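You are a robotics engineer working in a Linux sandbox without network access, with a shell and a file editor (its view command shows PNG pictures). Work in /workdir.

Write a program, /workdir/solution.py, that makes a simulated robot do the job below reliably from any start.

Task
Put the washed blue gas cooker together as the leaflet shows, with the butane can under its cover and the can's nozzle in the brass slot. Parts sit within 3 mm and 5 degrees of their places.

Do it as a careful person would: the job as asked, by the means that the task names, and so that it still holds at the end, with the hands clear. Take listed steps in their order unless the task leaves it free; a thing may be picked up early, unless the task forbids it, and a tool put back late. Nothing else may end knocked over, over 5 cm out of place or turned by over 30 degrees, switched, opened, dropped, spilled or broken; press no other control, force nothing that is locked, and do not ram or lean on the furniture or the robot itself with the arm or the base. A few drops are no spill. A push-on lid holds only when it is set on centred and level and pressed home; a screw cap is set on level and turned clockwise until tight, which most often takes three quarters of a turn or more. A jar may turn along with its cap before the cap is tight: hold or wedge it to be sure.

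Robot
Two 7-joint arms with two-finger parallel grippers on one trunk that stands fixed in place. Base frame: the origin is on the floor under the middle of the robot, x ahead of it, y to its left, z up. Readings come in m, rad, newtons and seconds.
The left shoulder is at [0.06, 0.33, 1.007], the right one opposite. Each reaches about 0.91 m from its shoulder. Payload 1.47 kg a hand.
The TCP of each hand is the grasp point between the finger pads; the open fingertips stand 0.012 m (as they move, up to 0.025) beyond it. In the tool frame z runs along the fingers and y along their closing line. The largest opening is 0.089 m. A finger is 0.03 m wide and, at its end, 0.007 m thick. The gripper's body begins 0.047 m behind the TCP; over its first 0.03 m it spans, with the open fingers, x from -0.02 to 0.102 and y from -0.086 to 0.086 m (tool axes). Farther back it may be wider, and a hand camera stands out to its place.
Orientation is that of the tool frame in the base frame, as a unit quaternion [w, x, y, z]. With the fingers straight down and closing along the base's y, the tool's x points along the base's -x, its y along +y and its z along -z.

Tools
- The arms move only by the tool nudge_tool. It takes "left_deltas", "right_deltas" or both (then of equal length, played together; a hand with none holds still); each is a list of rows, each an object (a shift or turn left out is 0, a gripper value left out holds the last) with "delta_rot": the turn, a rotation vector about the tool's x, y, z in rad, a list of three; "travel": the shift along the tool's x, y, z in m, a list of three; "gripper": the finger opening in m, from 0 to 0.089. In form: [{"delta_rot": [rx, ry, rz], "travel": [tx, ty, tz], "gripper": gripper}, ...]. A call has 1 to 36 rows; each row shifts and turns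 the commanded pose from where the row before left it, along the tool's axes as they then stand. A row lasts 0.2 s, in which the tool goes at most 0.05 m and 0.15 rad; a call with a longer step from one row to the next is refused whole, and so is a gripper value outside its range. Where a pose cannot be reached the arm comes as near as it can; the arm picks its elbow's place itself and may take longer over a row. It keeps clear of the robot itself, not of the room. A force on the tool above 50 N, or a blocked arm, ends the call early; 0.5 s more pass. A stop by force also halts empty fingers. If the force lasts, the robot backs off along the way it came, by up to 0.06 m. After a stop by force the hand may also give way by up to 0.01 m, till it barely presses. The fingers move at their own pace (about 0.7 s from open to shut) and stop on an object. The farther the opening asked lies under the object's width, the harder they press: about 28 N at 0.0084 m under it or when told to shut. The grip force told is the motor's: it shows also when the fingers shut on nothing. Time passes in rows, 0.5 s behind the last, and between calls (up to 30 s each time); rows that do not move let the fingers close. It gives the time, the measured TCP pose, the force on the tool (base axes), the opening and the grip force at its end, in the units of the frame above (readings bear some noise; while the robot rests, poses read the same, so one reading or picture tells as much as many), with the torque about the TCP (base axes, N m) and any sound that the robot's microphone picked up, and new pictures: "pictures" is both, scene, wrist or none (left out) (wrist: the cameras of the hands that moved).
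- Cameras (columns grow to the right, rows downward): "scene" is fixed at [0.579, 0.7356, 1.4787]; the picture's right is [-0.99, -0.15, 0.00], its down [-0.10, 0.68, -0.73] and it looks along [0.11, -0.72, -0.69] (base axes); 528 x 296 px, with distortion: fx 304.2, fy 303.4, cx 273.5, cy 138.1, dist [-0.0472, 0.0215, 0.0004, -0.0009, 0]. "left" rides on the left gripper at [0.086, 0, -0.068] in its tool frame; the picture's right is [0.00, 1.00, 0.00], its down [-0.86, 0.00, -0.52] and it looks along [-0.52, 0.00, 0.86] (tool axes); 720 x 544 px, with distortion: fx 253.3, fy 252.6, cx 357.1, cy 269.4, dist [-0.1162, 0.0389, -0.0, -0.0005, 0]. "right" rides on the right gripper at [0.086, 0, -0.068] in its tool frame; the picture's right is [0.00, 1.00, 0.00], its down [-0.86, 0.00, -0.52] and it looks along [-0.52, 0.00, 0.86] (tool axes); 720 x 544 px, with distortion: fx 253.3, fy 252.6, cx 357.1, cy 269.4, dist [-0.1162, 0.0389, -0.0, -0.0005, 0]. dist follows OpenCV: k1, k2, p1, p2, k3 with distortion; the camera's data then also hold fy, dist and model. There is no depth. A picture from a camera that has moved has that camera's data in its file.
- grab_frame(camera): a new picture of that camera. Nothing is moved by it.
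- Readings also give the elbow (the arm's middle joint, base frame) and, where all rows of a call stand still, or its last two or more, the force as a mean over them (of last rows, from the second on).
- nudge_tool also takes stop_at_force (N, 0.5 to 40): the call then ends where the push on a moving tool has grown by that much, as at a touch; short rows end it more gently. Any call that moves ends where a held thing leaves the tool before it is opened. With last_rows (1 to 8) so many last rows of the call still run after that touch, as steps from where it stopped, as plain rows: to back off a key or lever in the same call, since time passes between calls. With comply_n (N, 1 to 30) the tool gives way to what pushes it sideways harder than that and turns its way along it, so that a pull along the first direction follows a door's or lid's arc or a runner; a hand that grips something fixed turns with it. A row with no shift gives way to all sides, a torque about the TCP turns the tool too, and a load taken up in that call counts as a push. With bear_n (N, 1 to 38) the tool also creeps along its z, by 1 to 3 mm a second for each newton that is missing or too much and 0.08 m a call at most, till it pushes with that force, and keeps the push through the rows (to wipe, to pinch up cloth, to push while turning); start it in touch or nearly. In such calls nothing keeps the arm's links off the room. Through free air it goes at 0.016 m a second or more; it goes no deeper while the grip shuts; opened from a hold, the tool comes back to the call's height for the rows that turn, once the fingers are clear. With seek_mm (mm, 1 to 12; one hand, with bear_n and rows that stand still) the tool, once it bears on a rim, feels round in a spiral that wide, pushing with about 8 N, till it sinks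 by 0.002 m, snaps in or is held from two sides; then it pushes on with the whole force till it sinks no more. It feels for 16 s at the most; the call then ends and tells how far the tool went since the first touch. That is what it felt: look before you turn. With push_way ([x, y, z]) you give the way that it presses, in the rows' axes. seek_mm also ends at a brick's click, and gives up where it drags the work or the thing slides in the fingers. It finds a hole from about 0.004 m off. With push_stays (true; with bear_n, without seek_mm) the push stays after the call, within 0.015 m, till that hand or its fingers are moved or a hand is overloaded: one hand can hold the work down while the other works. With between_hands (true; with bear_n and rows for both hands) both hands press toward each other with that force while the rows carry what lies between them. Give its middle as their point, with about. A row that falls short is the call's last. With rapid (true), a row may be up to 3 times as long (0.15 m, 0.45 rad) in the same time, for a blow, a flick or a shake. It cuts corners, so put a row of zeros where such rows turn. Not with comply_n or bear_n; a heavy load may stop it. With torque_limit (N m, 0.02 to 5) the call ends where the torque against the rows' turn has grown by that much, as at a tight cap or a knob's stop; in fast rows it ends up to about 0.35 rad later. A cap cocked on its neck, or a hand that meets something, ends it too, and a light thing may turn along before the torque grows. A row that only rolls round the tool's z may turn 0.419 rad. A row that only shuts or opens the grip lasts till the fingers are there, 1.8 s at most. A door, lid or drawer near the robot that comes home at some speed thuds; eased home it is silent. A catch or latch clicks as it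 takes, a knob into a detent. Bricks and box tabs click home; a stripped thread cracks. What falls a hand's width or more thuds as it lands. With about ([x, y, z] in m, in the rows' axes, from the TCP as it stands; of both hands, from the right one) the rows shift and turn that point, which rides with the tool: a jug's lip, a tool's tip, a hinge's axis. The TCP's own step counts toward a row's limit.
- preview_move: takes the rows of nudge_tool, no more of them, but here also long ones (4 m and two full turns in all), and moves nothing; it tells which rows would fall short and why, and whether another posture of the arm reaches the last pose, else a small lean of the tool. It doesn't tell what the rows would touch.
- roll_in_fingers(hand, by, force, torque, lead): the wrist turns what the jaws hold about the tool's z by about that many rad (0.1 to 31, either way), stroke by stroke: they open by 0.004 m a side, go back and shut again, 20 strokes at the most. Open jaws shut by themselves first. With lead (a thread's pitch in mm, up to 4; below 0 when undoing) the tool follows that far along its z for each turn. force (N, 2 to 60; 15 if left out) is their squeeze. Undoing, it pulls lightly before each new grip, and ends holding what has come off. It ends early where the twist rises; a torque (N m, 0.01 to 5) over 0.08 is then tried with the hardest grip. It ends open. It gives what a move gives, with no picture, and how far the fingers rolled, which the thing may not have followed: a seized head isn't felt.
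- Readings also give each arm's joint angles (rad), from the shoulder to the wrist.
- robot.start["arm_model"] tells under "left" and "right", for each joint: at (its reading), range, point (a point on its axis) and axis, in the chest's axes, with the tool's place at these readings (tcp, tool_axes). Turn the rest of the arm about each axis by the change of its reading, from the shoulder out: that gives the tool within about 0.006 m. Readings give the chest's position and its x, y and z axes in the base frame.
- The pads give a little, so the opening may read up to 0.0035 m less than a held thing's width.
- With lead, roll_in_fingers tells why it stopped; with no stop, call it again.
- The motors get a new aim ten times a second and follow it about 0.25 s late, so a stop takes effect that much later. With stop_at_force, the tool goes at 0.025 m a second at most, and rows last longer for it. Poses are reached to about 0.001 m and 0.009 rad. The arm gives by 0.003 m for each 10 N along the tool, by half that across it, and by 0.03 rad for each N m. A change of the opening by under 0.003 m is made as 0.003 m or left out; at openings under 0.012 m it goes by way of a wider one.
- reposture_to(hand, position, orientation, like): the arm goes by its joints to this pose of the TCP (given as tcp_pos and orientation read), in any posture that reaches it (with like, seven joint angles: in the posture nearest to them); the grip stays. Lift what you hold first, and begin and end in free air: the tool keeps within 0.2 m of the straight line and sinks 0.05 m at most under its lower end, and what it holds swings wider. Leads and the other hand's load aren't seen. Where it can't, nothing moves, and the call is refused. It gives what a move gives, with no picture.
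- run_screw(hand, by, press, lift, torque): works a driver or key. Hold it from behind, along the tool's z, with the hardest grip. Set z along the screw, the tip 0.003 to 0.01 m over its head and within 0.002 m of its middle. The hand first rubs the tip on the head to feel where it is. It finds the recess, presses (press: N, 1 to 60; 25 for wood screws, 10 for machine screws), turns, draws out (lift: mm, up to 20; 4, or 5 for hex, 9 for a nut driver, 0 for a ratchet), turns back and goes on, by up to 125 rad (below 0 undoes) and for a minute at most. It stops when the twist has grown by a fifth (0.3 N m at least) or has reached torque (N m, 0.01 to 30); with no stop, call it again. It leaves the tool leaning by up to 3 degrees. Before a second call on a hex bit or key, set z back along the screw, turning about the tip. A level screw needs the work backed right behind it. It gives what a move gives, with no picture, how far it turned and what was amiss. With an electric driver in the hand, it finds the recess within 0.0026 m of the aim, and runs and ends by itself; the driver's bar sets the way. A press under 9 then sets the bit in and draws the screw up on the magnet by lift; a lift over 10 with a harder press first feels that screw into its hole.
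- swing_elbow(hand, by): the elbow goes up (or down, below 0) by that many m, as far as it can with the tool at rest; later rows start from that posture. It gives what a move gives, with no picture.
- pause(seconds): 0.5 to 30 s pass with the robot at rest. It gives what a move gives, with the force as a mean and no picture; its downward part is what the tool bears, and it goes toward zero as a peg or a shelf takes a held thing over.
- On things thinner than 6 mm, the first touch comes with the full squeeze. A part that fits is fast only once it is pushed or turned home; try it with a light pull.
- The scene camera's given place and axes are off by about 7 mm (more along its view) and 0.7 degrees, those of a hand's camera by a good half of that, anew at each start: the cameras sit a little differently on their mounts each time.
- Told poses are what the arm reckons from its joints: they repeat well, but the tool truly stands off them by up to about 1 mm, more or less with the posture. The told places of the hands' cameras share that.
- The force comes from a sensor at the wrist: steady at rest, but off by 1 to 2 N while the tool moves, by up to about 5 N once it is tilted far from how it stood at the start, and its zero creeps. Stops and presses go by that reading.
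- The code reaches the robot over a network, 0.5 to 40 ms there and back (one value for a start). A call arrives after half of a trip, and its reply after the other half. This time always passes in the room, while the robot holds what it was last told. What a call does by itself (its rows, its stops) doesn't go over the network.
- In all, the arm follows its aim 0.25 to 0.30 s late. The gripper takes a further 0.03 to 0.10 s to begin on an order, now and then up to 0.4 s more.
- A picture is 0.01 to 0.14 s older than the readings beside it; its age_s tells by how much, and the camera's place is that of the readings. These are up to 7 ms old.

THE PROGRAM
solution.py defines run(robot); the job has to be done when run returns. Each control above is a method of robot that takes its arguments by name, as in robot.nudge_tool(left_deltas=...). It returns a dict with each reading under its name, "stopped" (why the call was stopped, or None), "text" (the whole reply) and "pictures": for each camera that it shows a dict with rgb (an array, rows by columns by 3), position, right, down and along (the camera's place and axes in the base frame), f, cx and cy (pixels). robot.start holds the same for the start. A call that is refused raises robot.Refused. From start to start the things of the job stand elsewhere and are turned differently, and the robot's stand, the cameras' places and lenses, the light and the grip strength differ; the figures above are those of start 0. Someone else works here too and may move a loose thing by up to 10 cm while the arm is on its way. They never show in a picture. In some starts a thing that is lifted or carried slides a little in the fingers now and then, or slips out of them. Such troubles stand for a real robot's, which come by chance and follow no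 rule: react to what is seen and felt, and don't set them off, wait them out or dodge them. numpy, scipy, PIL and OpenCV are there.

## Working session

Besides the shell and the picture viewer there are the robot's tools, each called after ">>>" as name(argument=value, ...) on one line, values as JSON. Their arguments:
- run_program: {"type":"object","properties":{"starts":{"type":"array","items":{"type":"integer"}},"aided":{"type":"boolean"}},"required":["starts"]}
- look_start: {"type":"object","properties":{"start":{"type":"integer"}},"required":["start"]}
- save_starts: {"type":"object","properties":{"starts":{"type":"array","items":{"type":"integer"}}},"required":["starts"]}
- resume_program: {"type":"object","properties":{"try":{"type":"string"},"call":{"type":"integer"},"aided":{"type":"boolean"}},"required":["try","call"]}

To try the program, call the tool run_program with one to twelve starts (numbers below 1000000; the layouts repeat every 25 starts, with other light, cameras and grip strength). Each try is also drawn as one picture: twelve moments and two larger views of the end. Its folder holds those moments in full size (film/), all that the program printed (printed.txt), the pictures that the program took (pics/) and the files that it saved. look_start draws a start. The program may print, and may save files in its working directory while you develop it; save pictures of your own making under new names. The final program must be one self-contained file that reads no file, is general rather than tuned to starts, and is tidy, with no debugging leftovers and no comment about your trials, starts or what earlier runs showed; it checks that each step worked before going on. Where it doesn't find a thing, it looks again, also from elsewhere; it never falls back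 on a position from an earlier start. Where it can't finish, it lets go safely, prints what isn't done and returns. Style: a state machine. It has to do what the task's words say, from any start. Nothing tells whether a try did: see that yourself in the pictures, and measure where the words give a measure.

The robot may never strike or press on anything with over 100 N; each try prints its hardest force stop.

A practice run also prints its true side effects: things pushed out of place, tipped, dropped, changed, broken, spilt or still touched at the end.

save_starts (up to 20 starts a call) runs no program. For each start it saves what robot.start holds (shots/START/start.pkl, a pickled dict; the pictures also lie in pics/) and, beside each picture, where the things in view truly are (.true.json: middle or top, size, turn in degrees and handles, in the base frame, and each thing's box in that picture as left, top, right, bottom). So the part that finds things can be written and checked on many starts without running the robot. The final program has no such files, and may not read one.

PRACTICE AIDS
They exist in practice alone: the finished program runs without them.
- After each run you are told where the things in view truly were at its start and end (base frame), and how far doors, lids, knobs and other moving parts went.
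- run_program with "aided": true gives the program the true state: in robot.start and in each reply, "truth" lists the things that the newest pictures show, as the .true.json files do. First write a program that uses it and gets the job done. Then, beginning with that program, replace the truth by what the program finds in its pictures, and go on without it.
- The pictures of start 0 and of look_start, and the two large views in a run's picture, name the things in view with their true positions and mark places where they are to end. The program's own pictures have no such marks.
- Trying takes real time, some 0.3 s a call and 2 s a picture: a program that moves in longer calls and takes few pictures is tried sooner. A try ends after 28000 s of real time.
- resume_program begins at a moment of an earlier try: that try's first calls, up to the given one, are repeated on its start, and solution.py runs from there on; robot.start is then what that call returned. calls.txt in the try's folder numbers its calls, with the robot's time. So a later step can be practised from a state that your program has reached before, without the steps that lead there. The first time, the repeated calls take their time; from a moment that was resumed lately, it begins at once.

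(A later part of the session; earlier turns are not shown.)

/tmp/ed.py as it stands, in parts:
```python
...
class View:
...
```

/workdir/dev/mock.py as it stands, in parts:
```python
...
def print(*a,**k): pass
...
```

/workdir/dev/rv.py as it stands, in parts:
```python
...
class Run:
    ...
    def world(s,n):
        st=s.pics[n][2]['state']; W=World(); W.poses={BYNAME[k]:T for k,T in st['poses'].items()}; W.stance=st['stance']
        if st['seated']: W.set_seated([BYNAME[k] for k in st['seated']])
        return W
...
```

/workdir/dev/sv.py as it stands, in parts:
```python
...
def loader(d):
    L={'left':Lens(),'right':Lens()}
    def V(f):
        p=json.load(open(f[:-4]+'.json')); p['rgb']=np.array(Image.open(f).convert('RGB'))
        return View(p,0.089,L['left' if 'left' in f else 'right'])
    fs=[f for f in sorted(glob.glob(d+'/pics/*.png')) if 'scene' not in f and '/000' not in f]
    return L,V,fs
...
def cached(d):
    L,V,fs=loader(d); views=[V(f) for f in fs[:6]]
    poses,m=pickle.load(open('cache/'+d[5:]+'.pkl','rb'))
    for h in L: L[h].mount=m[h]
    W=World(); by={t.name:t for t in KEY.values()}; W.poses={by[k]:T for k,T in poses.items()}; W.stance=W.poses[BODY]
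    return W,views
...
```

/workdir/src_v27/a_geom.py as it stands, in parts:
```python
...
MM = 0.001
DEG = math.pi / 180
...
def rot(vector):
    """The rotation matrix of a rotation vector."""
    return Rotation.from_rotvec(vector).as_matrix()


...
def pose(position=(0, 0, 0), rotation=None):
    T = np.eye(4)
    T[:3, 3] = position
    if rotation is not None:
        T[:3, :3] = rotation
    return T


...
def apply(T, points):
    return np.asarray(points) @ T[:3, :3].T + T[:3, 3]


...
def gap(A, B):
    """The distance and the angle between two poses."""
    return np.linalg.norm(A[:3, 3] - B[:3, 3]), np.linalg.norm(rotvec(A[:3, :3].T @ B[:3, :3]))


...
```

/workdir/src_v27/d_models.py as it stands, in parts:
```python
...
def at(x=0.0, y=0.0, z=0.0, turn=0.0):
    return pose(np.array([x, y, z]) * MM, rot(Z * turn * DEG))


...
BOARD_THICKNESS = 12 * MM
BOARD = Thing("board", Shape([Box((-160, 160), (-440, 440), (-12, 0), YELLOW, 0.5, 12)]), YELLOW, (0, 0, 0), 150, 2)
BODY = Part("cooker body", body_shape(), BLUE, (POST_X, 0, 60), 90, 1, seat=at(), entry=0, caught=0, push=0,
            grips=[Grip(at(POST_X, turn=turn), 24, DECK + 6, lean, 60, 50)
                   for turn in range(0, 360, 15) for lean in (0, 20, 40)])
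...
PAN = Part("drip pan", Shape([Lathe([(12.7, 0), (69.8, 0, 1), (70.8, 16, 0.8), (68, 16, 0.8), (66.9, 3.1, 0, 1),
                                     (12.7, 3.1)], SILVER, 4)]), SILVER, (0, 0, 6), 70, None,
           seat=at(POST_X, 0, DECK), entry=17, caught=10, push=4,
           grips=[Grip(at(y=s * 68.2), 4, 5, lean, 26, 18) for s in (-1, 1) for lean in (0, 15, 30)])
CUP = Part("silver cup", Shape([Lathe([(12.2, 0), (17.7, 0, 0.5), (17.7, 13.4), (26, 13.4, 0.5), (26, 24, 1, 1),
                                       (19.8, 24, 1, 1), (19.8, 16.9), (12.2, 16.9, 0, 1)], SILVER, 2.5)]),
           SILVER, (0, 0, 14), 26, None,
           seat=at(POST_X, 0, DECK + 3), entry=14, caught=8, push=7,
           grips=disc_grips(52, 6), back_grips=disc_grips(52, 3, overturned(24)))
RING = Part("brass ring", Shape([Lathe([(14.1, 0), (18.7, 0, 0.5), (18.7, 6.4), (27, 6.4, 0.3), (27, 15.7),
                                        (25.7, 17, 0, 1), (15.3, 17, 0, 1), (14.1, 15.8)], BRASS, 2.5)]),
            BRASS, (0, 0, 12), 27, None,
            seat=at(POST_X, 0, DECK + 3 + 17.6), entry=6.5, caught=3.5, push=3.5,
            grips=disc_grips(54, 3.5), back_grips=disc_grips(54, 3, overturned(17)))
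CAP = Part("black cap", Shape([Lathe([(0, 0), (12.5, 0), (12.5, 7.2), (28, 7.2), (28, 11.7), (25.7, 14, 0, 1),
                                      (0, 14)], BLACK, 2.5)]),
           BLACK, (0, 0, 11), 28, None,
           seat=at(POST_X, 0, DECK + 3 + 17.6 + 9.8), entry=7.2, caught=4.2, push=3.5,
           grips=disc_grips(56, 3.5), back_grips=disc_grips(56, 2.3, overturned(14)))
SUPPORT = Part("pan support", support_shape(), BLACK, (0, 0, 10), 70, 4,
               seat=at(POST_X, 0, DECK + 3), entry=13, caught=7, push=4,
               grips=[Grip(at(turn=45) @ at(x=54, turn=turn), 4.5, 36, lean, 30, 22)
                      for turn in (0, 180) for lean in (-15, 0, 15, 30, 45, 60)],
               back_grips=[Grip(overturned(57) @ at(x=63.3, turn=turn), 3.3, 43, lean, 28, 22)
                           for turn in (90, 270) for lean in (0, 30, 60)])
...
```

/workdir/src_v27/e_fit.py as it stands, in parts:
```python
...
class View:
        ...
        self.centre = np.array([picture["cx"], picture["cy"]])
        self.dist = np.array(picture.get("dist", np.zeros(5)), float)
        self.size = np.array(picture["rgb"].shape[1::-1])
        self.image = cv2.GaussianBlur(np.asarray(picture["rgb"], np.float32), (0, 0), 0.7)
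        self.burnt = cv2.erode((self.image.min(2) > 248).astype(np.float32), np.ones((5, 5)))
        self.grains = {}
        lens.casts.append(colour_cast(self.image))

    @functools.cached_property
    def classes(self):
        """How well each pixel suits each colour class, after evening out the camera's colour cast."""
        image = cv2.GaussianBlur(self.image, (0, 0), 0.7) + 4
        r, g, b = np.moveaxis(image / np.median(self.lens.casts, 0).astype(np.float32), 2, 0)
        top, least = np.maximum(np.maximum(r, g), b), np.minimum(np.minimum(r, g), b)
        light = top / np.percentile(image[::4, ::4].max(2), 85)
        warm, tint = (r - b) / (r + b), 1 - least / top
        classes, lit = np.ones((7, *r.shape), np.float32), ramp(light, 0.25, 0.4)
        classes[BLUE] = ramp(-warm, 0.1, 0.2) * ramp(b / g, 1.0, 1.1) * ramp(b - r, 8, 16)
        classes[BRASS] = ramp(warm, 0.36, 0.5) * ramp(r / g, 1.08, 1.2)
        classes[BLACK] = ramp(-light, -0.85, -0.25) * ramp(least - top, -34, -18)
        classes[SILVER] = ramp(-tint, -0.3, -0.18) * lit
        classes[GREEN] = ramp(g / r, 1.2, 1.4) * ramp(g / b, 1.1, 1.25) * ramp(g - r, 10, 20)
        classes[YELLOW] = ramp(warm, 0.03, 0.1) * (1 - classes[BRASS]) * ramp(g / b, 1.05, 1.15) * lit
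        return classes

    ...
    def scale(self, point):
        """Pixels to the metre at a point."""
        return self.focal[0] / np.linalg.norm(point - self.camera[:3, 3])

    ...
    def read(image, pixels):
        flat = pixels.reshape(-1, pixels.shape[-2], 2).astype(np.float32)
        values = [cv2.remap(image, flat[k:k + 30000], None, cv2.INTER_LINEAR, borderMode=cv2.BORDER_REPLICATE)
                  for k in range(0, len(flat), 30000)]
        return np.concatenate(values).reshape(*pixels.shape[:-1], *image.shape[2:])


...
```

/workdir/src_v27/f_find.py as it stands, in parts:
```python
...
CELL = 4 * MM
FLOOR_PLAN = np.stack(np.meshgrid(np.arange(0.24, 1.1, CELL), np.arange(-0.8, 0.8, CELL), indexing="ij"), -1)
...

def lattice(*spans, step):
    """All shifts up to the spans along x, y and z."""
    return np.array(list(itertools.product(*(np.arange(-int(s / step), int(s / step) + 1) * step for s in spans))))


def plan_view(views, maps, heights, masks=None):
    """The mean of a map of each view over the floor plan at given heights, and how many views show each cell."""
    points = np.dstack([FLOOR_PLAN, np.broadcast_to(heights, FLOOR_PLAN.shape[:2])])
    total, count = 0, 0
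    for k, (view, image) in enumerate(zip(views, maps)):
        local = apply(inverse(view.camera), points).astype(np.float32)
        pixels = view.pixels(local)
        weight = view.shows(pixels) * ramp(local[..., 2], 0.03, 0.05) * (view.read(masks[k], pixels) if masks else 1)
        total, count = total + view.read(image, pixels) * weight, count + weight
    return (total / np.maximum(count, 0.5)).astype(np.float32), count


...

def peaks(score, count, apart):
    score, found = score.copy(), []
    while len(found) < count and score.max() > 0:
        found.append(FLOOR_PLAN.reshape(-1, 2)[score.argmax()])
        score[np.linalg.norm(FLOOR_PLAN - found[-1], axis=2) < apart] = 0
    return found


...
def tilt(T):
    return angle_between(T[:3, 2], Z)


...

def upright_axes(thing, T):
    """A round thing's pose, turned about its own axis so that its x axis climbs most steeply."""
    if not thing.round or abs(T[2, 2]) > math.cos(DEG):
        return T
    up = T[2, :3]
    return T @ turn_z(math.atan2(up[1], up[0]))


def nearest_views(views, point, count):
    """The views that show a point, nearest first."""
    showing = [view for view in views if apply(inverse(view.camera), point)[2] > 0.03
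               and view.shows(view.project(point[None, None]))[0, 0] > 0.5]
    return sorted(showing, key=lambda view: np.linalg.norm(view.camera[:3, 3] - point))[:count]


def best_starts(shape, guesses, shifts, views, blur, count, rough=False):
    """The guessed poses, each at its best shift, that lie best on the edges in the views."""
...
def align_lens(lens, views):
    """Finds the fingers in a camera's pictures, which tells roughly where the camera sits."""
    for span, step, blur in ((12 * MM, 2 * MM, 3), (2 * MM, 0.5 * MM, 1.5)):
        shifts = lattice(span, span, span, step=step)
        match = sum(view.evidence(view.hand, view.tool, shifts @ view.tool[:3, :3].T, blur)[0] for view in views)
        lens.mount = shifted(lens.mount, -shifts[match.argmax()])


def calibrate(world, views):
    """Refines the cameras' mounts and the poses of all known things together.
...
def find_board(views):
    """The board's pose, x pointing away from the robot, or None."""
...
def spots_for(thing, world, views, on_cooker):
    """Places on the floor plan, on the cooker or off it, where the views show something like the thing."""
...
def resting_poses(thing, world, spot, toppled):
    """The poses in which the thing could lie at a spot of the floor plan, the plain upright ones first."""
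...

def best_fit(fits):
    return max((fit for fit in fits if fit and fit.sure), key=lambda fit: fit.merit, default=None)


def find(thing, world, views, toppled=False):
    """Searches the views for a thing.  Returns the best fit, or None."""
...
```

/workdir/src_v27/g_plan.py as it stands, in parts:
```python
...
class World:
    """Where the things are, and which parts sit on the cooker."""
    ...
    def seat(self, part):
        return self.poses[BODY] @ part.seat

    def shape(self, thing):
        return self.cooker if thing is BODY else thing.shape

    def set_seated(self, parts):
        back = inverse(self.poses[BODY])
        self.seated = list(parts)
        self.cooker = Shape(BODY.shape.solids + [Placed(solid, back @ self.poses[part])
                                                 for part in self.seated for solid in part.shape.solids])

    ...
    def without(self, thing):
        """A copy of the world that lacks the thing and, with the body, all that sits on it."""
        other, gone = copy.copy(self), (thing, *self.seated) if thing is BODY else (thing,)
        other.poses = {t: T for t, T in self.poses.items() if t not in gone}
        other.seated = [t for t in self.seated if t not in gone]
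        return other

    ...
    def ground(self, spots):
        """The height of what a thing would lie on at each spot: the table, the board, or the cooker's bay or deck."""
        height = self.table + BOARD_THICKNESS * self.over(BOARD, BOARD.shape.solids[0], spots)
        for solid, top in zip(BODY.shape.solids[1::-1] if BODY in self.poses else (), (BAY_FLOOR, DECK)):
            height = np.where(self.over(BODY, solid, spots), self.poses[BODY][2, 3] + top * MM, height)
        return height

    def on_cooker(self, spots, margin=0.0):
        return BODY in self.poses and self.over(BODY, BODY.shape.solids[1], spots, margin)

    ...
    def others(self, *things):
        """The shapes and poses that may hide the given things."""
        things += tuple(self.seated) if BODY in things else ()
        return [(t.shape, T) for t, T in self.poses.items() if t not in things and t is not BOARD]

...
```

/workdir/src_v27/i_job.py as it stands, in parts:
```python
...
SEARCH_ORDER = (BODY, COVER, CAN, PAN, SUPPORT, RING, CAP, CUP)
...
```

```bash
cd /workdir && cat > dev/r85.py <<'EOF'
exec(open('dev/sv.py').read())
d='runs/041_start2085'
L,V,fs=loader(d); views=[V(f) for f in fs[:6]]
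align_lens(L['left'],views[:3]); align_lens(L['right'],views[3:])
W=World(); W.poses[BOARD]=find_board(views)
for t in SEARCH_ORDER:
    f=find(t,W,views)
    if f: W.poses[t]=f.pose
    if t in (BODY,SEARCH_ORDER[-1]): calibrate(W,views)
W.stance=W.poses[BODY]
pickle.dump(({k.name:T for k,T in W.poses.items()},{h:l.mount for h,l in L.items()}),open('cache/'+d[5:]+'.pkl','wb'))
EOF
python dev/r85.py; cat > dev/r85b.py <<'EOF'
exec(open('dev/sv.py').read())
d='runs/041_start2085'
W,views=cached(d)
L,V,fs=loader(d)
for h in L: L[h].mount=[v for v in views if True][0 if h=='left' else 3].lens.mount
for p in (PAN,CUP,RING,CAP): W.poses[p]=W.seat(p)
W.set_seated((PAN,CUP,RING,CAP)); W=W.without(SUPPORT)
vs=[V(f'{d}/pics/{n}_right.png') for n in (234,241,248)]
for top in (False,True):
    t0=time.time(); f=find(SUPPORT,W,vs,top)
    print(top,time.time()-t0,f and (f.merit,f.score,apply(f.pose,SUPPORT.shape.middle),tilt(f.pose)/DEG))
print(spots_for(SUPPORT,W,vs,False),spots_for(SUPPORT,W,vs,True))
EOF
python dev/r85b.py
```

```text
False 9.257939577102661 None
True 42.52952265739441 None
[array([ 0.432, -0.356]), array([0.444, 0.288]), array([0.912, 0.448]), array([ 0.708, -0.184]), array([ 0.604, -0.168]), array([0.476, 0.456]), array([0.46, 0.32]), array([ 0.504, -0.132]), array([ 0.792, -0.12 ])] [array([0.656, 0.052]), array([ 0.596, -0.108]), array([ 0.696, -0.08 ]), array([ 0.588, -0.076])]
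```

```bash
cd /workdir && ls dev; cat dev/hook.py dev/rec.py; grep -l "Setback" runs/*/printed.txt | wc -l; cat src/c_shapes.py
```

```text
b1.py
ba.py
brief.py
build.sh
calls.py
cv.py
data.py
e1.py
e2.py
e3.py
ed.py
env.py
ex.py
exp_cover.py
f1.py
f2.py
f3.py
fa.py
fb.py
fc.py
fd.py
fe.py
ff.py
fg.py
fh.py
h1.py
h2.py
hook.py
hs.py
hv.py
joint.pkl
jt.py
lay.py
lib.py
m1.py
m2.py
m3.py
m4.py
m5.py
mock.py
mont.py
ns.py
p1.py
p2.py
p3.py
p4.py
par.sh
pm.py
po.py
pr1.py
probe.py
r85.py
r85b.py
rec.py
rv.py
s1.py
sub.py
sv.py
t1.py
t_kin.py
u1.py
var1.py
var2.py
x2.py
x_hop.py
x_lost.py
xlib.py

# ---- development only
import time as _time, traceback
_LOG=open('dev.log','w'); _TRUTH={}
def _log(*a): builtins.print(*a,file=_LOG,flush=True)
np.set_printoptions(precision=1,suppress=True,linewidth=200)
_NAMES={BODY:'blue cooker body',PAN:'round drip pan',SUPPORT:'black pan support',CUP:'silver burner cup',RING:'brass flame ring',CAP:'black burner cap',CAN:'green butane can',COVER:'blue can cover'}
def _err(th,T):
    t=_TRUTH.get(_NAMES.get(th))
    if t is None: return ''
    c=apply(T,th.shape.middle if th is not BODY else [0,-0.009,0.0413]); d=(c-t['centre'])/MM
    return f"err{d} yaw{wrap(heading(T)-t['yaw']*DEG,th.period)/DEG if not th.round else 0:.1f} tilt{tilt(T)/DEG:.1f}/{t['tilt']}"
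class _Rec(Recorder):
    def _keep(self,name,kw,r):
        super()._keep(name,kw,r)
        if r.get('truth') and r.get('pictures'): _TRUTH.clear(); _TRUTH.update({t['name']:t for t in r['truth']})
        n=len(self.log)-1
        if name=='preview_move':
            for k,v in r.items():
                if 'short' in k and v: _log('   preview short',str(v)[:150])
        elif name=="reposture_to" and n>16: _log(f"   #{n} hop",r["stopped"] or "")
        elif r.get('stopped'):
            h='left' if 'left_deltas' in kw else 'right'
            _log(f"   #{n} {'SLIP' if 'left the tool' in r['stopped'] else 'touch' if 'as was asked' in r['stopped'] else r['stopped'][:170]} z{r[h+'_tcp_pos'][2]*1000:.1f} F{np.array(r[h+'_force'])} open{r[h+'_opening']*1000:.1f}")
_refind,_fit_held,_find=refind,fit_held,find
def refind(th,w,v):
    f=_refind(th,w,v); _log('   refind',th.name,f and f'm{f.merit:.2f} s{f.seen:.0f} moved{(f.pose-w.poses[th])[:3,3]/MM if th in w.poses else 0} {_err(th,f.pose)}'); return f
def find(th,w,v,*a,**k):
    f=_find(th,w,v,*a,**k); _log('   find',th.name,a,f and f'm{f.merit:.2f} s{f.seen:.0f} at{f.pose[:3,3]*1000} {_err(th,f.pose)}'); return f
_fit_pose=fit_pose; _fit_cooker=fit_cooker
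def fit_cooker(w,v):
    f=_fit_cooker(w,v); _log('   cooker',f'sc{f.score:.2f} s{f.seen:.0f} moved{(f.pose-w.poses[BODY])[:3,3]/MM} {_err(BODY,f.pose)}'); return f
def fit_pose(*a,**k):
    f=_fit_pose(*a,**k)
    if len(a)>4 and a[4]==(8,4,2): _log(f'   there{" DAZZLED"*f.dazzled} sc{f.score:.2f} s{f.seen:.0f} d{(f.pose-a[1])[:3,3]/MM}')
    return f
def fit_held(p,held,w,v):
    f=_fit_held(p,held,w,v); o=offset_from(inverse(v.tool)@f.pose,held)
    _log('   held',f'{"DAZZLED "*f.dazzled}m{f.merit:.2f} s{f.seen:.0f} change{o[:3]/MM}{o[3:]/DEG} {_err(p,f.pose)}'); return f
class _Job(Job):
    def carry_out(self,state):
        t=self.task; r=self.arms['left'].robot; t0=_time.process_time()
        _log(f"#{len(r.log)-1} {state.name}",*([t.part.name,t.hand,f'cost{t.cost:.1f} lean{angle_between(-t.pick[:3,2],Z)/DEG:.0f} spot={t.spot is not None}'] if state is State.APPROACH else []))
        try: s=super().carry_out(state)
        except Setback as e: raise
        except Exception: _log(traceback.format_exc()); print('CRASH'); raise
        if state is State.GRASP: _log(f'   opening {self.arm.opening*1000:.1f} miss{(self.arm.pose-t.pick)[:3,3]/MM}')
        if state is State.INSERT: _log(f"   at{(self.arm.pose-self.tool_at(0))[:3,3]/MM} F{np.array(self.arm.reply[t.hand+'_force'])}")
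        if state is State.SURVEY and BOARD in self.world.poses:
            _log('   board',self.world.poses[BOARD][:3,3]*1000,*[(a.lens.mount-NOMINAL_MOUNT)[:3,3]/MM for a in self.arms.values()])
        return s
    def glide(self,arm,goal,joints,beside=()):
        ok=super().glide(arm,goal,joints,beside)
        if not ok: _log('   GLIDE FAILED None',arm.hand,arm.pose[:3,3]*1000,goal[:3,3]*1000,arm.joints,joints)
        return ok
    def look(self,arm):
        v=super().look(arm); r=arm.robot
        r.log[-1][2]['state']=dict(mount=arm.lens.mount.copy(),poses={t.name:T for t,T in self.world.poses.items()},seated=[t.name for t in self.world.seated],stance=self.world.stance,held=self.held,part=self.task and self.task.part.name)
        return v
    def seating_error(self,part,views):
        f,e=super().seating_error(part,views); B=self.world.poses[BODY]
        _log(f"   seating {part.name} e{e:.2f} m{f.merit:.2f} s{f.seen:.0f} off{B[:3,:3].T@(apply(f.pose,part.shape.middle)-apply(self.world.seat(part),part.shape.middle))/MM} {_err(part,f.pose)}"); return f,e
import builtins
def print(*a,**k):
    builtins.print(*a,file=_LOG,flush=True)
    if not k and str(a[0])[:8] in('Not done','The cook','CRASH'): builtins.print(*a)
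def run(robot):
    robot=_Rec(robot)
    try: _Job(robot).run()
    except Exception: _log(traceback.format_exc()); print('CRASH')
    finally: robot.save()

# ---- development only: records every reply
import pickle as _pickle
class Recorder:
    def __init__(self, robot):
        self._robot = robot; self.start = robot.start; self.Refused = robot.Refused
        self.log = []; self._keep('start', {}, robot.start)
    def _keep(self, name, kw, r):
        d = {k: v for k, v in r.items() if k not in ('pictures', 'text')}
        d['pictures'] = {c: {k: v for k, v in p.items() if k != 'rgb'} for c, p in r.get('pictures', {}).items()}
        self.log.append((name, kw, d))
    def __getattr__(self, name):
        def call(**kw):
            try: r = getattr(self._robot, name)(**kw)
            except self.Refused as e: _log('   REFUSED None', name, str(e)[:200]); raise
            self._keep(name, kw, r)
            return r
        return call
    def save(self):
        _pickle.dump(self.log, open('log.pkl', 'wb'))
36

# ------------------------------------------------------------------------------------------------ shapes
# A shape gives the distance of points from its surface, and samples along its edges.  A sample is one row:
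# a point on the core of a rounded edge, the edge's direction, the normals of its two faces, its radius,
# its colour, and whether it shows also where both faces are seen.  Shapes are written down in millimetres.

ANY, BLUE, BRASS, BLACK, SILVER, GREEN, YELLOW = range(7)
POINT, ALONG, FACE_A, FACE_B, RADIUS, COLOUR, CREASE = slice(0, 3), slice(3, 6), slice(6, 9), slice(9, 12), 12, 13, 14


def samples(points, along, face_a, face_b, radius, colour, crease):
    rows = np.empty((len(points), 15))
    rows[:, POINT], rows[:, ALONG], rows[:, FACE_A], rows[:, FACE_B] = points, along, face_a, face_b
    rows[:, RADIUS:] = radius, colour, crease
    return rows


def spread(start, end, pitch):
    count = max(1, int(round(np.linalg.norm(np.subtract(end, start)) / pitch)))
    return start + np.subtract(end, start) * ((np.arange(count) + 0.5) / count)[:, None]


class Box:
    """A box with rounded edges.  It shows no edges when its pitch is None."""

    def __init__(self, xs, ys, zs, colour=ANY, radius=0.0, pitch=None, crease=False, frame=None):
        low, high = np.array([xs, ys, zs], float).T * MM
        self.frame = (np.eye(4) if frame is None else frame) @ pose((low + high) / 2)
        self.half, self.radius, self.colour = np.abs(high - low) / 2, radius * MM, colour
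        self.corners = apply(self.frame, np.array(list(itertools.product((-1, 1), repeat=3))) * self.half)
        rows = [np.empty((0, 15))]
        core, R = self.half - self.radius, self.frame[:3, :3]
        for k, sa, sb in itertools.product(range(3) if pitch else (), (-1, 1), (-1, 1)):
            a, b = np.eye(3)[(k + 1) % 3] * sa, np.eye(3)[(k + 2) % 3] * sb
            reach = np.eye(3)[k] * max(core[k] - MM, 0)
            points = apply(self.frame, spread(core * (a + b) - reach, core * (a + b) + reach, pitch * MM))
            rows.append(samples(points, R[:, k], R @ a, R @ b, self.radius, colour, crease))
        self.edges = np.vstack(rows)

    def distance(self, points):
        q = np.abs((points - self.frame[:3, 3]) @ self.frame[:3, :3]) - self.half + self.radius
        outside = np.maximum(q, 0)
        return np.sqrt(np.einsum("ij,ij->i", outside, outside)) + np.minimum(q.max(1), 0) - self.radius


class Lathe:
    """A solid of revolution about z.  Its profile runs anticlockwise through (r, z[, radius[, crease]])."""

    CELL = 0.5 * MM

    def __init__(self, profile, colour, pitch=3.0, centre=(0, 0)):
        table = np.array([(*row, 0, 0)[:4] for row in profile], float) * [MM, MM, MM, 1]
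        self.outline, self.colour, self.centre = table[:, :2], colour, np.array([*centre, 0.0]) * MM
        sides = np.roll(self.outline, -1, 0) - self.outline
        normals = unit(sides[:, ::-1] * [1, -1])
        rows = []
        for (r, z, radius, crease), before, after, side in zip(table, np.roll(normals, 1, 0), normals, sides):
            convex = before[0] * after[1] - before[1] * after[0] > 1e-6
            if r > 0 and (convex or crease):
                core = np.array([r, z]) - radius * (before + after) / (1 + before @ after)
                count = int(np.clip(2 * math.pi * r / (pitch * MM), 12, 120))
                a = (np.arange(count) + 0.5) * 2 * math.pi / count
                out = np.c_[np.cos(a), np.sin(a), 0 * a]
                rows.append(samples(self.centre + out * core[0] + Z * core[1], np.cross(Z, out),
                                    out * before[0] + Z * before[1], out * after[0] + Z * after[1],
                                    radius, colour, crease))
            if after[0] > 0.999 and side[1] > 4 * MM:
                points = self.centre + spread(Z * (z + MM), Z * (z + side[1] - MM), pitch * MM)
                rows += [samples(points, Z * sign, 0, 0, r, colour, 0) for sign in (-1, 1)]
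        self.edges = np.vstack(rows)
        r, low, high = self.outline[:, 0].max(), self.outline[:, 1].min(), self.outline[:, 1].max()
        self.corners = self.centre + np.array(list(itertools.product((-r, r), (-r, r), (low, high))))
        self.origin = np.array([0, low - 0.02])
        self.table = None

    def tabulate(self):
        outline = self.outline
        if outline[:, 0].min() <= 0:
            outline = np.where(outline <= [0, -np.inf], [-1, 0] + outline * [0, 1], outline)
        contour = (outline / MM).astype(np.float32)
        rs, zs = (np.arange(a, b + 0.02, self.CELL) / MM for a, b in zip(self.origin, self.outline.max(0)))
        return np.array([[-cv2.pointPolygonTest(contour, (r, z), True) * MM for z in zs] for r in rs])

    def distance(self, points):
        if self.table is None:
            self.table = self.tabulate()
        p = points - self.centre
        cell = (np.stack([np.hypot(p[:, 0], p[:, 1]), p[:, 2]]) - self.origin[:, None]) / self.CELL
        inside = np.clip(cell, 0, np.array(self.table.shape)[:, None] - 1)
        near = ndimage.map_coordinates(self.table, inside, order=1)
        beyond = np.hypot(*(cell - inside)) * self.CELL
        return np.where(beyond > 0, np.hypot(near, beyond), near)


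class Placed:
    """A solid moved to another pose."""

    def __init__(self, solid, T):
        self.solid, self.back, self.corners, self.edges = solid, inverse(T), apply(T, solid.corners), solid.edges.copy()
        self.edges[:, POINT] = apply(T, solid.edges[:, POINT])
        for direction in (ALONG, FACE_A, FACE_B):
            self.edges[:, direction] = solid.edges[:, direction] @ T[:3, :3].T

    def distance(self, points):
        return self.solid.distance(apply(self.back, points))


class Shape:
    """Boxes and lathes joined into one rigid thing.  Its skin is a cloud of points on its edges and round sides."""

    def __init__(self, solids):
        self.solids = solids
        corners = np.vstack([s.corners for s in solids])
        self.low, self.high = corners.min(0), corners.max(0)
        self.middle, self.reach = (self.low + self.high) / 2, np.linalg.norm(self.high - self.low) / 2
        edges = []
        for solid in solids:
            rows = solid.edges
            surface = rows[:, POINT] + unit(rows[:, FACE_A] + rows[:, FACE_B]) * rows[:, RADIUS, None]
            for other in solids:
                if other is not solid and len(rows):
                    free = other.distance(surface) > 0.3 * MM
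                    rows, surface = rows[free], surface[free]
            edges.append(rows)
        self.edges = rows = np.vstack(edges)
        outward = unit(rows[:, FACE_A] + rows[:, FACE_B])
        rims, rods = outward.any(1), rows[~outward.any(1)][::6]
        spokes = unit(np.cross(rods[:, ALONG], (0.6, 0.7, 0.1))) * rods[:, RADIUS, None]
        round_sides = [rods[:, POINT] + spokes * math.cos(a) + np.cross(rods[:, ALONG], spokes) * math.sin(a)
                       for a in np.arange(12) * 30 * DEG]
        self.skin = np.vstack([(rows[:, POINT] + outward * rows[:, RADIUS, None])[rims], *round_sides])

    def distance(self, points):
        return np.min([solid.distance(points) for solid in self.solids], 0)

    def hides(self, points, eye):
        """Which points the shape hides from the eye; all in the shape's own frame."""
        ray = eye - points
        length = np.linalg.norm(ray, axis=1)
        ray /= length[:, None]
        hidden = np.zeros(len(points), bool)
        inverse_ray = 1 / np.where(np.abs(ray) < 1e-9, 1e-9, ray)
        for solid in self.solids:
            ends = (np.array([solid.corners.min(0), solid.corners.max(0)])[:, None] - points) * inverse_ray
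            t, leave = np.maximum(ends.min(0).max(1), 1.5 * MM), np.minimum(ends.max(0).min(1), length)
            live = np.flatnonzero((t < leave) & ~hidden)
            for _ in range(30):
                if not len(live):
                    break
                d = solid.distance(points[live] + ray[live] * t[live, None])
                hidden[live[d < -0.15 * MM]] = True
                t[live] += np.maximum(d, 0.9 * MM)
                live = live[~hidden[live] & (t[live] < leave[live])]
        return hidden


def visible_edges(rows, eye):
    """The samples that show from the eye: their rows, surface points, outward normals, and which are outlines."""
    along = rows[:, ALONG]
    sight = eye - rows[:, POINT]
    sight -= along * (sight * along).sum(1, keepdims=True)
    span = np.linalg.norm(sight, axis=1)
    sight /= span[:, None]
    radius = rows[:, RADIUS]
    lean = np.minimum(radius / span, 0.99)
    a, b = ((rows[:, face] * sight).sum(1) - lean for face in (FACE_A, FACE_B))
    middle = rows[:, FACE_A] + rows[:, FACE_B]
    rod = ~middle.any(1)
    out = np.cross(along, sight)
    out *= np.where(rod | ((out * middle).sum(1) >= 0), 1, -1)[:, None]
    outline = rod | (a * b < 0)
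    crease = ~outline & (a > 0) & (rows[:, CREASE] > 0)
    normal = np.where(outline[:, None], out * np.sqrt(1 - lean ** 2)[:, None] + sight * lean[:, None], unit(middle))
    keep = outline | crease
    return rows[keep], (rows[:, POINT] + normal * radius[:, None])[keep], out[keep], outline[keep]
```

```bash
cd /workdir && cat src/h_arm.py src/a_geom.py
```

```text
# ------------------------------------------------------------------------------------------------ motion

FREE_STEP, LOADED_STEP, NEAR_STEP, TOUCH_STEP = 0.04, 0.025, 0.005, 0.0015


class Setback(Exception):
    """A step did not go as it should."""


class NoWay(Setback):
    """There is no clear path to a pose."""


class Slip(Setback):
    """The held part has left the hand."""


class Arm:
    """One arm.  Its moves are relative, so it keeps an estimate of the pose that the motors aim at.
    glare is the share of its camera's latest pictures that was burnt out."""

    def __init__(self, robot, hand):
        self.robot, self.hand, self.reply = robot, hand, robot.start
        self.aim, self.lens, self.glare = self.pose, Lens(), 0.0
        self.side = 1 if hand == "left" else -1
        self.parking = pose([0.33, self.side * 0.47, 1.1], rot(Z * (math.pi - self.side * 0.5)) @ FINGERS_DOWN)

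    @property
    def pose(self):
        return told_pose(self.reply, self.hand)

    @property
    def parked(self):
        return gap(self.pose, self.parking)[0] < 0.03

    @property
    def joints(self):
        return np.array(self.reply[self.hand + "_joint angles"])

    @property
    def opening(self):
        return float(np.clip(self.reply[self.hand + "_opening"], 0, WIDE_OPEN))

    @property
    def force(self):
        return np.array(self.reply.get(self.hand + "_mean force", self.reply[self.hand + "_force"]))

    def rows(self, path):
        steps = [inverse(a) @ b for a, b in zip([self.aim, *path], path)]
        return [{"travel": step[:3, 3].tolist(), "delta_rot": rotvec(step[:3, :3]).tolist()} for step in steps]

    def nudge(self, rows, goal, **options):
        """Plays rows that lead to the goal.  Returns why the arm did not get there, or None."""
        self.reply = self.robot.nudge_tool(**{self.hand + "_deltas": rows}, **options)
        distance, angle = gap(self.pose, goal)
        stopped = self.reply["stopped"] or ("the arm fell short" if distance > 12 * MM or angle > 4 * DEG else None)
        self.aim = self.pose if stopped or distance > 2.5 * MM else nudged(goal, 0.25 * offset_from(self.pose, goal))
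        if stopped and "left the tool" in stopped:
            raise Slip("the part has left the hand")
        return stopped

    def rest(self, **options):
        self.nudge([{"travel": [0.0, 0.0, 0.0]}] * 2, self.aim, **options)

    def can_follow(self, path):
        rows = self.rows(path[::-math.ceil(len(path) / 36)][::-1])
        return not self.robot.preview_move(**{self.hand + "_deltas": rows}).get(self.hand + " hand would fall short")

    def follow(self, corners, step, **options):
        """Moves along straight lines through the poses.  Returns why the arm stopped early, or None."""
        path = [T for a, b in zip([self.aim, *corners], corners) for T in line(a, b, step)]
        for k in range(0, len(path), 36):
            piece = path[k:k + 36]
            stopped = self.nudge(self.rows(piece), piece[-1], **options)
            if stopped:
                return stopped
        return None

    def move(self, corners, step, **options):
        """Like follow, for moves that must not stop early."""
        stopped = self.follow(corners, step, **options)
        if stopped:
            raise Setback(stopped)

    def set_fingers(self, opening):
        self.nudge([{"gripper": float(opening)}], self.aim)
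        self.rest()

    def reposture(self, goal, joints):
        """Goes by the joints, or stays where it is if the robot finds no way."""
        x, y, z, w = Rotation.from_matrix(goal[:3, :3]).as_quat()
        with contextlib.suppress(self.robot.Refused):
            self.reply = self.robot.reposture_to(hand=self.hand, position=goal[:3, 3].tolist(),
                                                 orientation=[w, x, y, z], like=joints.tolist())
            self.aim = self.pose

    def look(self):
        self.rest(pictures="wrist")
        view = View(self.reply["pictures"][self.hand], self.opening, self.lens)
        self.glare += 0.3 * (view.burnt.mean() - self.glare)
        return view
"""Assembles the blue gas cooker as its leaflet shows.

The hand cameras find each part by fitting an edge model of it to their pictures.  A planner picks a hand
and a grasp that suit both the place where the part lies and its seat on the cooker.  A state machine
takes the parts through look, grasp, carry, align, seat, release and check, in the leaflet's order.
All lengths are in metres, angles in radians, and poses are 4 x 4 matrices in the base frame.
"""
import collections
import contextlib
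import copy
import enum
import functools
import itertools
import math

import cv2
import numpy as np
from scipy import ndimage
from scipy.spatial.transform import Rotation

# ---------------------------------------------------------------------------------------------- geometry

X, Y, Z = np.eye(3)
MM = 0.001
DEG = math.pi / 180


def unit(v):
    v = np.asarray(v, float)
    return v / np.maximum(np.linalg.norm(v, axis=-1, keepdims=True), 1e-12)


def rot(vector):
    """The rotation matrix of a rotation vector."""
    return Rotation.from_rotvec(vector).as_matrix()


def rotvec(matrix):
    return Rotation.from_matrix(matrix).as_rotvec()


def pose(position=(0, 0, 0), rotation=None):
    T = np.eye(4)
    T[:3, 3] = position
    if rotation is not None:
        T[:3, :3] = rotation
    return T


def inverse(T):
    return pose(-T[:3, :3].T @ T[:3, 3], T[:3, :3].T)


def apply(T, points):
    return np.asarray(points) @ T[:3, :3].T + T[:3, 3]


def shifted(T, shift):
    """The pose moved by a shift given in the base frame."""
    return pose(T[:3, 3] + shift, T[:3, :3])


def turn_z(angle):
    return pose(rotation=rot(Z * angle))


def swing(a, b):
    """The rotation vector of the least turn that takes direction a to direction b."""
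    axis = np.cross(a, b)
    if np.linalg.norm(axis) < 1e-9:
        axis = np.cross(a, X if abs(a[0]) < 0.9 else Y)
    return unit(axis) * angle_between(a, b)


def angle_between(a, b):
    return math.atan2(np.linalg.norm(np.cross(a, b)), np.dot(a, b))


def wrap(angle, period=2 * math.pi):
    return (angle + period / 2) % period - period / 2


def heading(T):
    return math.atan2(T[1, 0], T[0, 0])


def gap(A, B):
    """The distance and the angle between two poses."""
    return np.linalg.norm(A[:3, 3] - B[:3, 3]), np.linalg.norm(rotvec(A[:3, :3].T @ B[:3, :3]))


def nudged(T, step):
    """The pose after a small shift and a small turn about its own origin, both along the base's axes."""
    return pose(T[:3, 3] + step[:3], rot(step[3:]) @ T[:3, :3])


def offset_from(T, reference):
    return np.r_[T[:3, 3] - reference[:3, 3], rotvec(T[:3, :3] @ reference[:3, :3].T)]


def line(start, end, step):
    """Evenly spaced poses from start (left out) to end."""
    change = offset_from(end, start)
    count = math.ceil(max(1, np.linalg.norm(change[:3]) / step, np.linalg.norm(change[3:]) / min(0.14, 8 * step)))
    return [nudged(start, change * k / count) for k in range(1, count + 1)]


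FINGERS_DOWN = np.diag([-1.0, 1.0, -1.0])
```

```bash
cd /workdir && cat dev/x_lost.py; cat dev/rv.py; grep -n "toppled" src/*.py
```

```text
def _inspect(self):
    self.look(self.arm)
    self.note(self.part, None)
    return State.PLAN


Job.inspect = _inspect
exec(open('dev/lib.py').read())
BYNAME={t.name:t for t in (BOARD,BODY,*PARTS)}
TRUE={th:NAMES[k] for k,th in KEY.items()}
class Run:
    """views, worlds and truth of a logged run, by call number"""
    def __init__(s,d):
        s.d=d; pics,s.log=load_run(d); s.pics={}
        for h,p,r,t in pics:
            n=next(i for i,e in enumerate(s.log) if e[2] is r)
            if 'state' in r: s.pics[n]=(h,p,r,t)
        s.states={}; st=None; part=None
        import re
        s.marks=[(int(m[1]),m[2],m[3]) for m in (re.match(r'#(\d+) ([A-Z_]+)(.*)',l) for l in open(d+'/dev.log')) if m]
    def state(s,n): return [m for m in s.marks if m[0]<n][-1][1]
    def world(s,n):
        st=s.pics[n][2]['state']; W=World(); W.poses={BYNAME[k]:T for k,T in st['poses'].items()}; W.stance=st['stance']
        if st['seated']: W.set_seated([BYNAME[k] for k in st['seated']])
        return W
    def part(s,n): return BYNAME.get(s.pics[n][2]['state']['part'])
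    def held(s,n): return s.pics[n][2]['state']['held']
    def truth(s,n,th=None):
        t=s.pics[n][3]; return t if th is None else t.get(TRUE[th])
    def view(s,n):
        h,p,r,t=s.pics[n]; L=Lens(); L.mount=r['state']['mount']
        if n<16:
            L.mount=next((q[2]['state']['mount'] for m,q in s.pics.items() if m>=16 and q[0]==h),L.mount)
        v=View(rgb(dict(p)),float(np.clip(r[h+'_opening'],0,WIDE_OPEN)),L)
        if s.held(n) is not None: v.add_screen(s.part(n).shape,v.tool@s.held(n))
        return v
    def err(s,n,th,T):
        t=s.truth(n,th); return (apply(T,th.shape.middle if th is not BODY else [0,-0.009,0.0413])-t['centre'])/MM
src/f_find.py:57:def attitudes(thing, toppled):
src/f_find.py:61:        tilts += (90, 120, 150) if toppled else ()
src/f_find.py:63:        return [np.eye(3), *leaning] + [rot(X * math.pi)] * toppled
src/f_find.py:64:    sides = [np.eye(3)] + [rot(axis * a * DEG) for axis, a in ((X, 90), (Y, 90), (X, 180)) if toppled]
src/f_find.py:206:def resting_poses(thing, world, spot, toppled):
src/f_find.py:210:    for R in attitudes(thing, toppled):
src/f_find.py:217:def lead_at(thing, world, views, spot, toppled):
src/f_find.py:228:    guesses = [T for T in resting_poses(thing, rest, spot, toppled) if known is None or gap(T, known)[1] < 50 * DEG]
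src/f_find.py:241:def find(thing, world, views, toppled=False):
src/f_find.py:249:    leads = sorted((lead_at(thing, world, views, spot, toppled) for spot in spots), key=lambda lead: -lead[0])
src/f_find.py:275:    there = find(thing, world, views, toppled=tilt(T) > 65 * DEG)
src/i_job.py:312:                fit = best_fit(find(thing, self.world, views, toppled) for toppled in falls)
```

```bash
cd /workdir && cat dev/ed.py; python - <<'EOF'
import re
def sub(f,a,b):
    s=open(f).read(); assert s.count(a)==1,(f,a,s.count(a)); open(f,'w').write(s.replace(a,b))
sub('src/c_shapes.py','''    def distance(self, points):
        return np.min([solid.distance(points) for solid in self.solids], 0)
''','''    @functools.cached_property
    def shell(self):
        """A cloud of points all over its surface."""
        points = self.middle + lattice(*(self.high - self.middle + 2 * MM), step=2.8 * MM)
        return points[np.abs(self.distance(points)) < 1.5 * MM]

    def distance(self, points):
        return np.min([solid.distance(points) for solid in self.solids], 0)
''')
LAT='''def lattice(*spans, step):
    """All shifts up to the spans along x, y and z."""
    return np.array(list(itertools.product(*(np.arange(-int(s / step), int(s / step) + 1) * step for s in spans))))


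'''
sub('src/f_find.py',LAT,'')
sub('src/a_geom.py','FINGERS_DOWN = ',LAT+'FINGERS_DOWN = ')
sub('src/f_find.py','''def plan_view(views''','''class Lie(enum.Enum):
    """How a thing may lie: as it is put out or, after a fall, toppled on the flat or propped on other things."""
    PUT_OUT, TOPPLED, PROPPED = range(3)


def plan_view(views''')
sub('src/f_find.py','''def peaks(score''','''def plan_cells(spots):
    return (spots - FLOOR_PLAN[0, 0]) / CELL


def relief(world):
    """For each cell of the floor plan, the least and the most that the topmost surface may be high close by."""
    height = world.ground(FLOOR_PLAN).astype(np.float32)
    for shape, T in world.others():
        points = apply(T, shape.shell)
        cells = np.clip(plan_cells(points[:, :2]).round().astype(int), 0, np.array(height.shape) - 1)
        np.maximum.at(height, tuple(cells.T), points[:, 2])
    return np.dstack([cv2.erode(height, np.ones((3, 3))), cv2.dilate(height, np.ones((3, 3)))])


def peaks(score''')
sub('src/f_find.py','''def upright_axes(''','''def all_attitudes(thing):
    """Rotations that come close to any way in which a thing may be turned."""
    spins = [0] if thing.round else np.arange(0, thing.period, 15 * DEG)
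    return [rot(Z * a) @ rot(Y * t) @ rot(Z * spin) for t in np.arange(0, 181, 15) * DEG
            for a in np.linspace(0, 2 * math.pi, max(1, round(24 * math.sin(t))), endpoint=False) for spin in spins]


def upright_axes(''')
s=open('src/f_find.py').read()
a=s.index('def lead_at('); b=s.index('def best_fit(')
s=s[:a]+'''def propped_poses(thing, heights, spot, shifts):
    """Poses over a spot, each with the shifts that leave it on the relief and borne up on all sides of its middle."""
    shape, sides = thing.shape, rot(np.outer(np.arange(6) * 60 * DEG, Z))[:, 0]
    cloud = np.vstack([points[::1 + len(points) // 130] for points in (shape.skin, shape.shell)])
    for R in all_attitudes(thing):
        T = pose([*(spot - (R @ thing.blob_at)[:2]), 0], R)
        points = apply(T, cloud)
        under = View.read(heights, plan_cells(points[:, :2] + shifts[:, None, :2])[..., ::-1])
        least, most = np.moveaxis(under - points[:, 2:].astype(np.float32), 2, 0)
        bearing = sides @ R @ (cloud - shape.middle).T > -5 * MM
        highest = np.min([most[:, side].max(1) for side in bearing], 0) + 0.05 * shape.reach
        levels = least.max(1)[:, None] + np.arange(-0.5, 5) * 6 * MM
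        rows, columns = np.nonzero(levels < highest[:, None])
        if len(rows):
            yield T, shifts[rows] + np.outer(levels[rows, columns], Z)


def propped_starts(thing, world, views, spot, shifts, blur):
    """The poses on other things round a spot that suit the edges best, each in several slight turns."""
    shape, heights = thing.shape, relief(world)
    if np.ptp(heights[np.linalg.norm(FLOOR_PLAN - spot, axis=2) < shape.reach]) < BOARD_THICKNESS + 3 * MM:
        return []
    rated = [best_starts(shape, [T], some, views, blur, 1, rough=True)[0]
             for T, some in propped_poses(thing, heights, spot, shifts)]
    turns = rot(lattice(1, 1, not thing.round, step=1) * 6 * DEG)
    return [T @ pose(shape.middle - R @ shape.middle, R)
            for _, T in sorted(rated, key=lambda item: -item[0])[:8] for R in turns]


def lead_at(thing, world, views, spot, lie):
    """How well the thing suits the edges round a spot, the views that show it, and the poses to fit it from.
    A body seen before has not turned far."""
    shape, rest = world.shape(thing), world.without(thing)
    known = world.poses.get(BODY) if thing is BODY else None
    near = nearest_views(views, np.r_[spot, rest.ground(spot) + thing.blob_at[2]], 4)
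    near = near or ([] if known is None else views[-1:])
    if not near:
        return 0, [], []
    span, step = (48 * MM, 6 * MM) if shape.reach > 0.09 else (16 * MM, 4 * MM)
    blur = round(float(np.clip(0.6 * step * near[0].scale(np.r_[spot, world.table]), 1.5, 5)))
    if lie is Lie.PROPPED:
        plain, starts = [], propped_starts(thing, rest, near[:3], spot, lattice(span, span, 0, step=step), blur)
    else:
        guesses = [T for T in resting_poses(thing, rest, spot, lie is Lie.TOPPLED)
                   if known is None or gap(T, known)[1] < 50 * DEG]
        rise = 2 * step if rest.on_cooker(spot, 0.02) else 0
        shifts = lattice(span, span, rise, step=step) + Z * rise
        plain = best_starts(shape, guesses[:1], shifts, near[:3], blur, 1, rough=True)
        starts = [T for _, T in best_starts(shape, guesses, shifts, near[:3], blur, 12, rough=True)]
    starts = best_starts(shape, starts, lattice(step, step, step / 2, step=step / 2), near, max(blur - 1, 1), 3)
    return starts[0][0] if starts else 0, near, [T for _, T in plain + starts]


'''+s[b:]
s=s.replace('def find(thing, world, views, toppled=False):','def find(thing, world, views, lie=Lie.PUT_OUT):').replace('lead_at(thing, world, views, spot, toppled) for','lead_at(thing, world, views, spot, lie) for').replace('toppled=tilt(T) > 65 * DEG)','Lie.TOPPLED if tilt(T) > 65 * DEG else Lie.PUT_OUT)')
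open('src/f_find.py','w').write(s)
EOF
cat > dev/r85b.py <<'EOF'
exec(open('dev/sv.py').read())
d='runs/041_start2085'
W,views=cached(d)
L,V,fs=loader(d)
for h in L: L[h].mount=[v for v in views if True][0 if h=='left' else 3].lens.mount
for p in (PAN,CUP,RING,CAP): W.poses[p]=W.seat(p)
W.set_seated((PAN,CUP,RING,CAP)); W=W.without(SUPPORT)
_l=lead_at
def lead_at(thing,world,views,spot,lie):
    t0=time.time(); r=_l(thing,world,views,spot,lie)
    print('  ',spot,'%.1fs'%(time.time()-t0),'%.2f'%r[0],[(apply(T,thing.shape.middle),round(tilt(T)/DEG)) for T in r[2][:1]]); return r
for ns in ((234,241,248),(283,286,293)):
    vs=[V(f'{d}/pics/{n}_right.png') for n in ns]
    t0=time.time(); f=find(SUPPORT,W,vs,Lie.PROPPED)
    print(time.time()-t0,f and (f.merit,f.score,apply(f.pose,SUPPORT.shape.middle),tilt(f.pose)/DEG))
EOF
python dev/r85b.py
```

```text
exec(open('dev/sub.py').read())
between('src/f_find.py','def spots_for(','def settle_fit(','''def spots_for(thing, world, views, on_cooker):
    """Places on the floor plan, on the cooker or off it, where the views show something like the thing."""
    radius, height = thing.blob_radius, world.ground(FLOOR_PLAN) + thing.blob_at[2]
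    masks = [uncovered(view, world.others(SUPPORT, *[BODY] * on_cooker)) for view in views]
    colour, count = plan_view(views, [view.classes[thing.colour] for view in views], height, masks)
    free = world.on_table(FLOOR_PLAN) & (world.on_cooker(FLOOR_PLAN) == on_cooker) & (count > 0.5)
    if thing.colour == BLACK:
        free &= cv2.dilate(cv2.morphologyEx(colour, cv2.MORPH_OPEN, np.ones((20, 20))), np.ones((3, 3))) < 0.85
    known = free.astype(np.float32)
    inner, wider = (disc_mean(colour * known, r) / np.maximum(disc_mean(known, r), 0.6) for r in (radius, 1.4 * radius))
    spots = peaks((inner - 0.9 * wider - 0.01) * known, 2 if on_cooker else 3, 1.3 * radius)
    if thing.colour in (SILVER, BLACK):
        busy = plan_view(views, [roundness(view) for view in views], height, masks)[0]
        busy = peaks(disc_mean(busy * known, 0.8 * radius) * known, 2 if on_cooker else 6, 1.5 * radius)
        spots += [spot for spot in busy if all(np.linalg.norm(spot - other) > 0.3 * radius for other in spots)]
    return spots


''')
sub('src/f_find.py','''    spots = spots_for(thing, rest, views)
''','''    spots = spots_for(thing, rest, views, False) + spots_for(thing, rest, views, True)
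''')
sub('src/f_find.py',"key=lambda lead: -lead[0])[:3]:","key=lambda lead: -lead[0])[:4]:")
between('src/g_plan.py','    def covered(','    def landed(','')
   [ 0.432 -0.356] 0.4s 0.00 []
   [0.444 0.288] 0.0s 0.00 []
   [0.912 0.448] 0.0s 0.00 []
   [ 0.708 -0.184] 12.7s 7.72 [(array([ 0.697, -0.156,  0.811]), 34)]
   [ 0.604 -0.168] 12.6s 2.19 [(array([ 0.646, -0.144,  0.824]), 82)]
   [0.476 0.456] 0.0s 0.00 []
   [0.46 0.32] 0.0s 0.00 []
   [ 0.504 -0.132] 11.9s 1.82 [(array([ 0.444, -0.086,  0.814]), 71)]
   [ 0.792 -0.12 ] 10.7s 3.23 [(array([ 0.844, -0.069,  0.807]), 52)]
   [0.656 0.052] 15.2s 4.03 [(array([0.654, 0.033, 0.857]), 7)]
   [ 0.596 -0.108] 14.3s 2.36 [(array([ 0.634, -0.078,  0.855]), 101)]
   [ 0.696 -0.08 ] 13.3s 2.46 [(array([ 0.666, -0.104,  0.831]), 33)]
   [ 0.588 -0.076] 13.6s 2.35 [(array([ 0.635, -0.079,  0.856]), 101)]
105.9173219203949 (np.float64(0.7716040995323302), np.float64(0.8320991525508235), array([ 0.697, -0.156,  0.81 ]), 32.08916399822071)
   [ 0.428 -0.504] 0.0s 0.00 []
   [0.448 0.172] 0.0s 0.00 []
   [ 0.824 -0.132] 8.3s 2.11 [(array([ 0.894, -0.081,  0.805]), 114)]
   [ 0.708 -0.184] 9.3s 7.25 [(array([ 0.697, -0.156,  0.808]), 34)]
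   [0.48  0.408] 0.0s 0.00 []
   [ 0.792 -0.12 ] 7.9s 3.17 [(array([ 0.855, -0.074,  0.807]), 59)]
   [0.464 0.304] 0.0s 0.00 []
   [0.496 0.512] 0.0s 0.00 []
   [ 0.804 -0.228] 0.0s 0.00 []
   [0.656 0.052] 10.7s 3.95 [(array([0.655, 0.033, 0.857]), 7)]
   [ 0.684 -0.116] 9.7s 7.14 [(array([ 0.696, -0.155,  0.81 ]), 31)]
   [ 0.696 -0.084] 10.1s 2.71 [(array([ 0.667, -0.108,  0.838]), 23)]
   [ 0.588 -0.076] 10.3s 2.58 [(array([ 0.634, -0.104,  0.818]), 158)]
67.25793194770813 (np.float64(0.7196429297276558), np.float64(0.7877362333418443), array([ 0.697, -0.156,  0.81 ]), 31.902781943066707)
```

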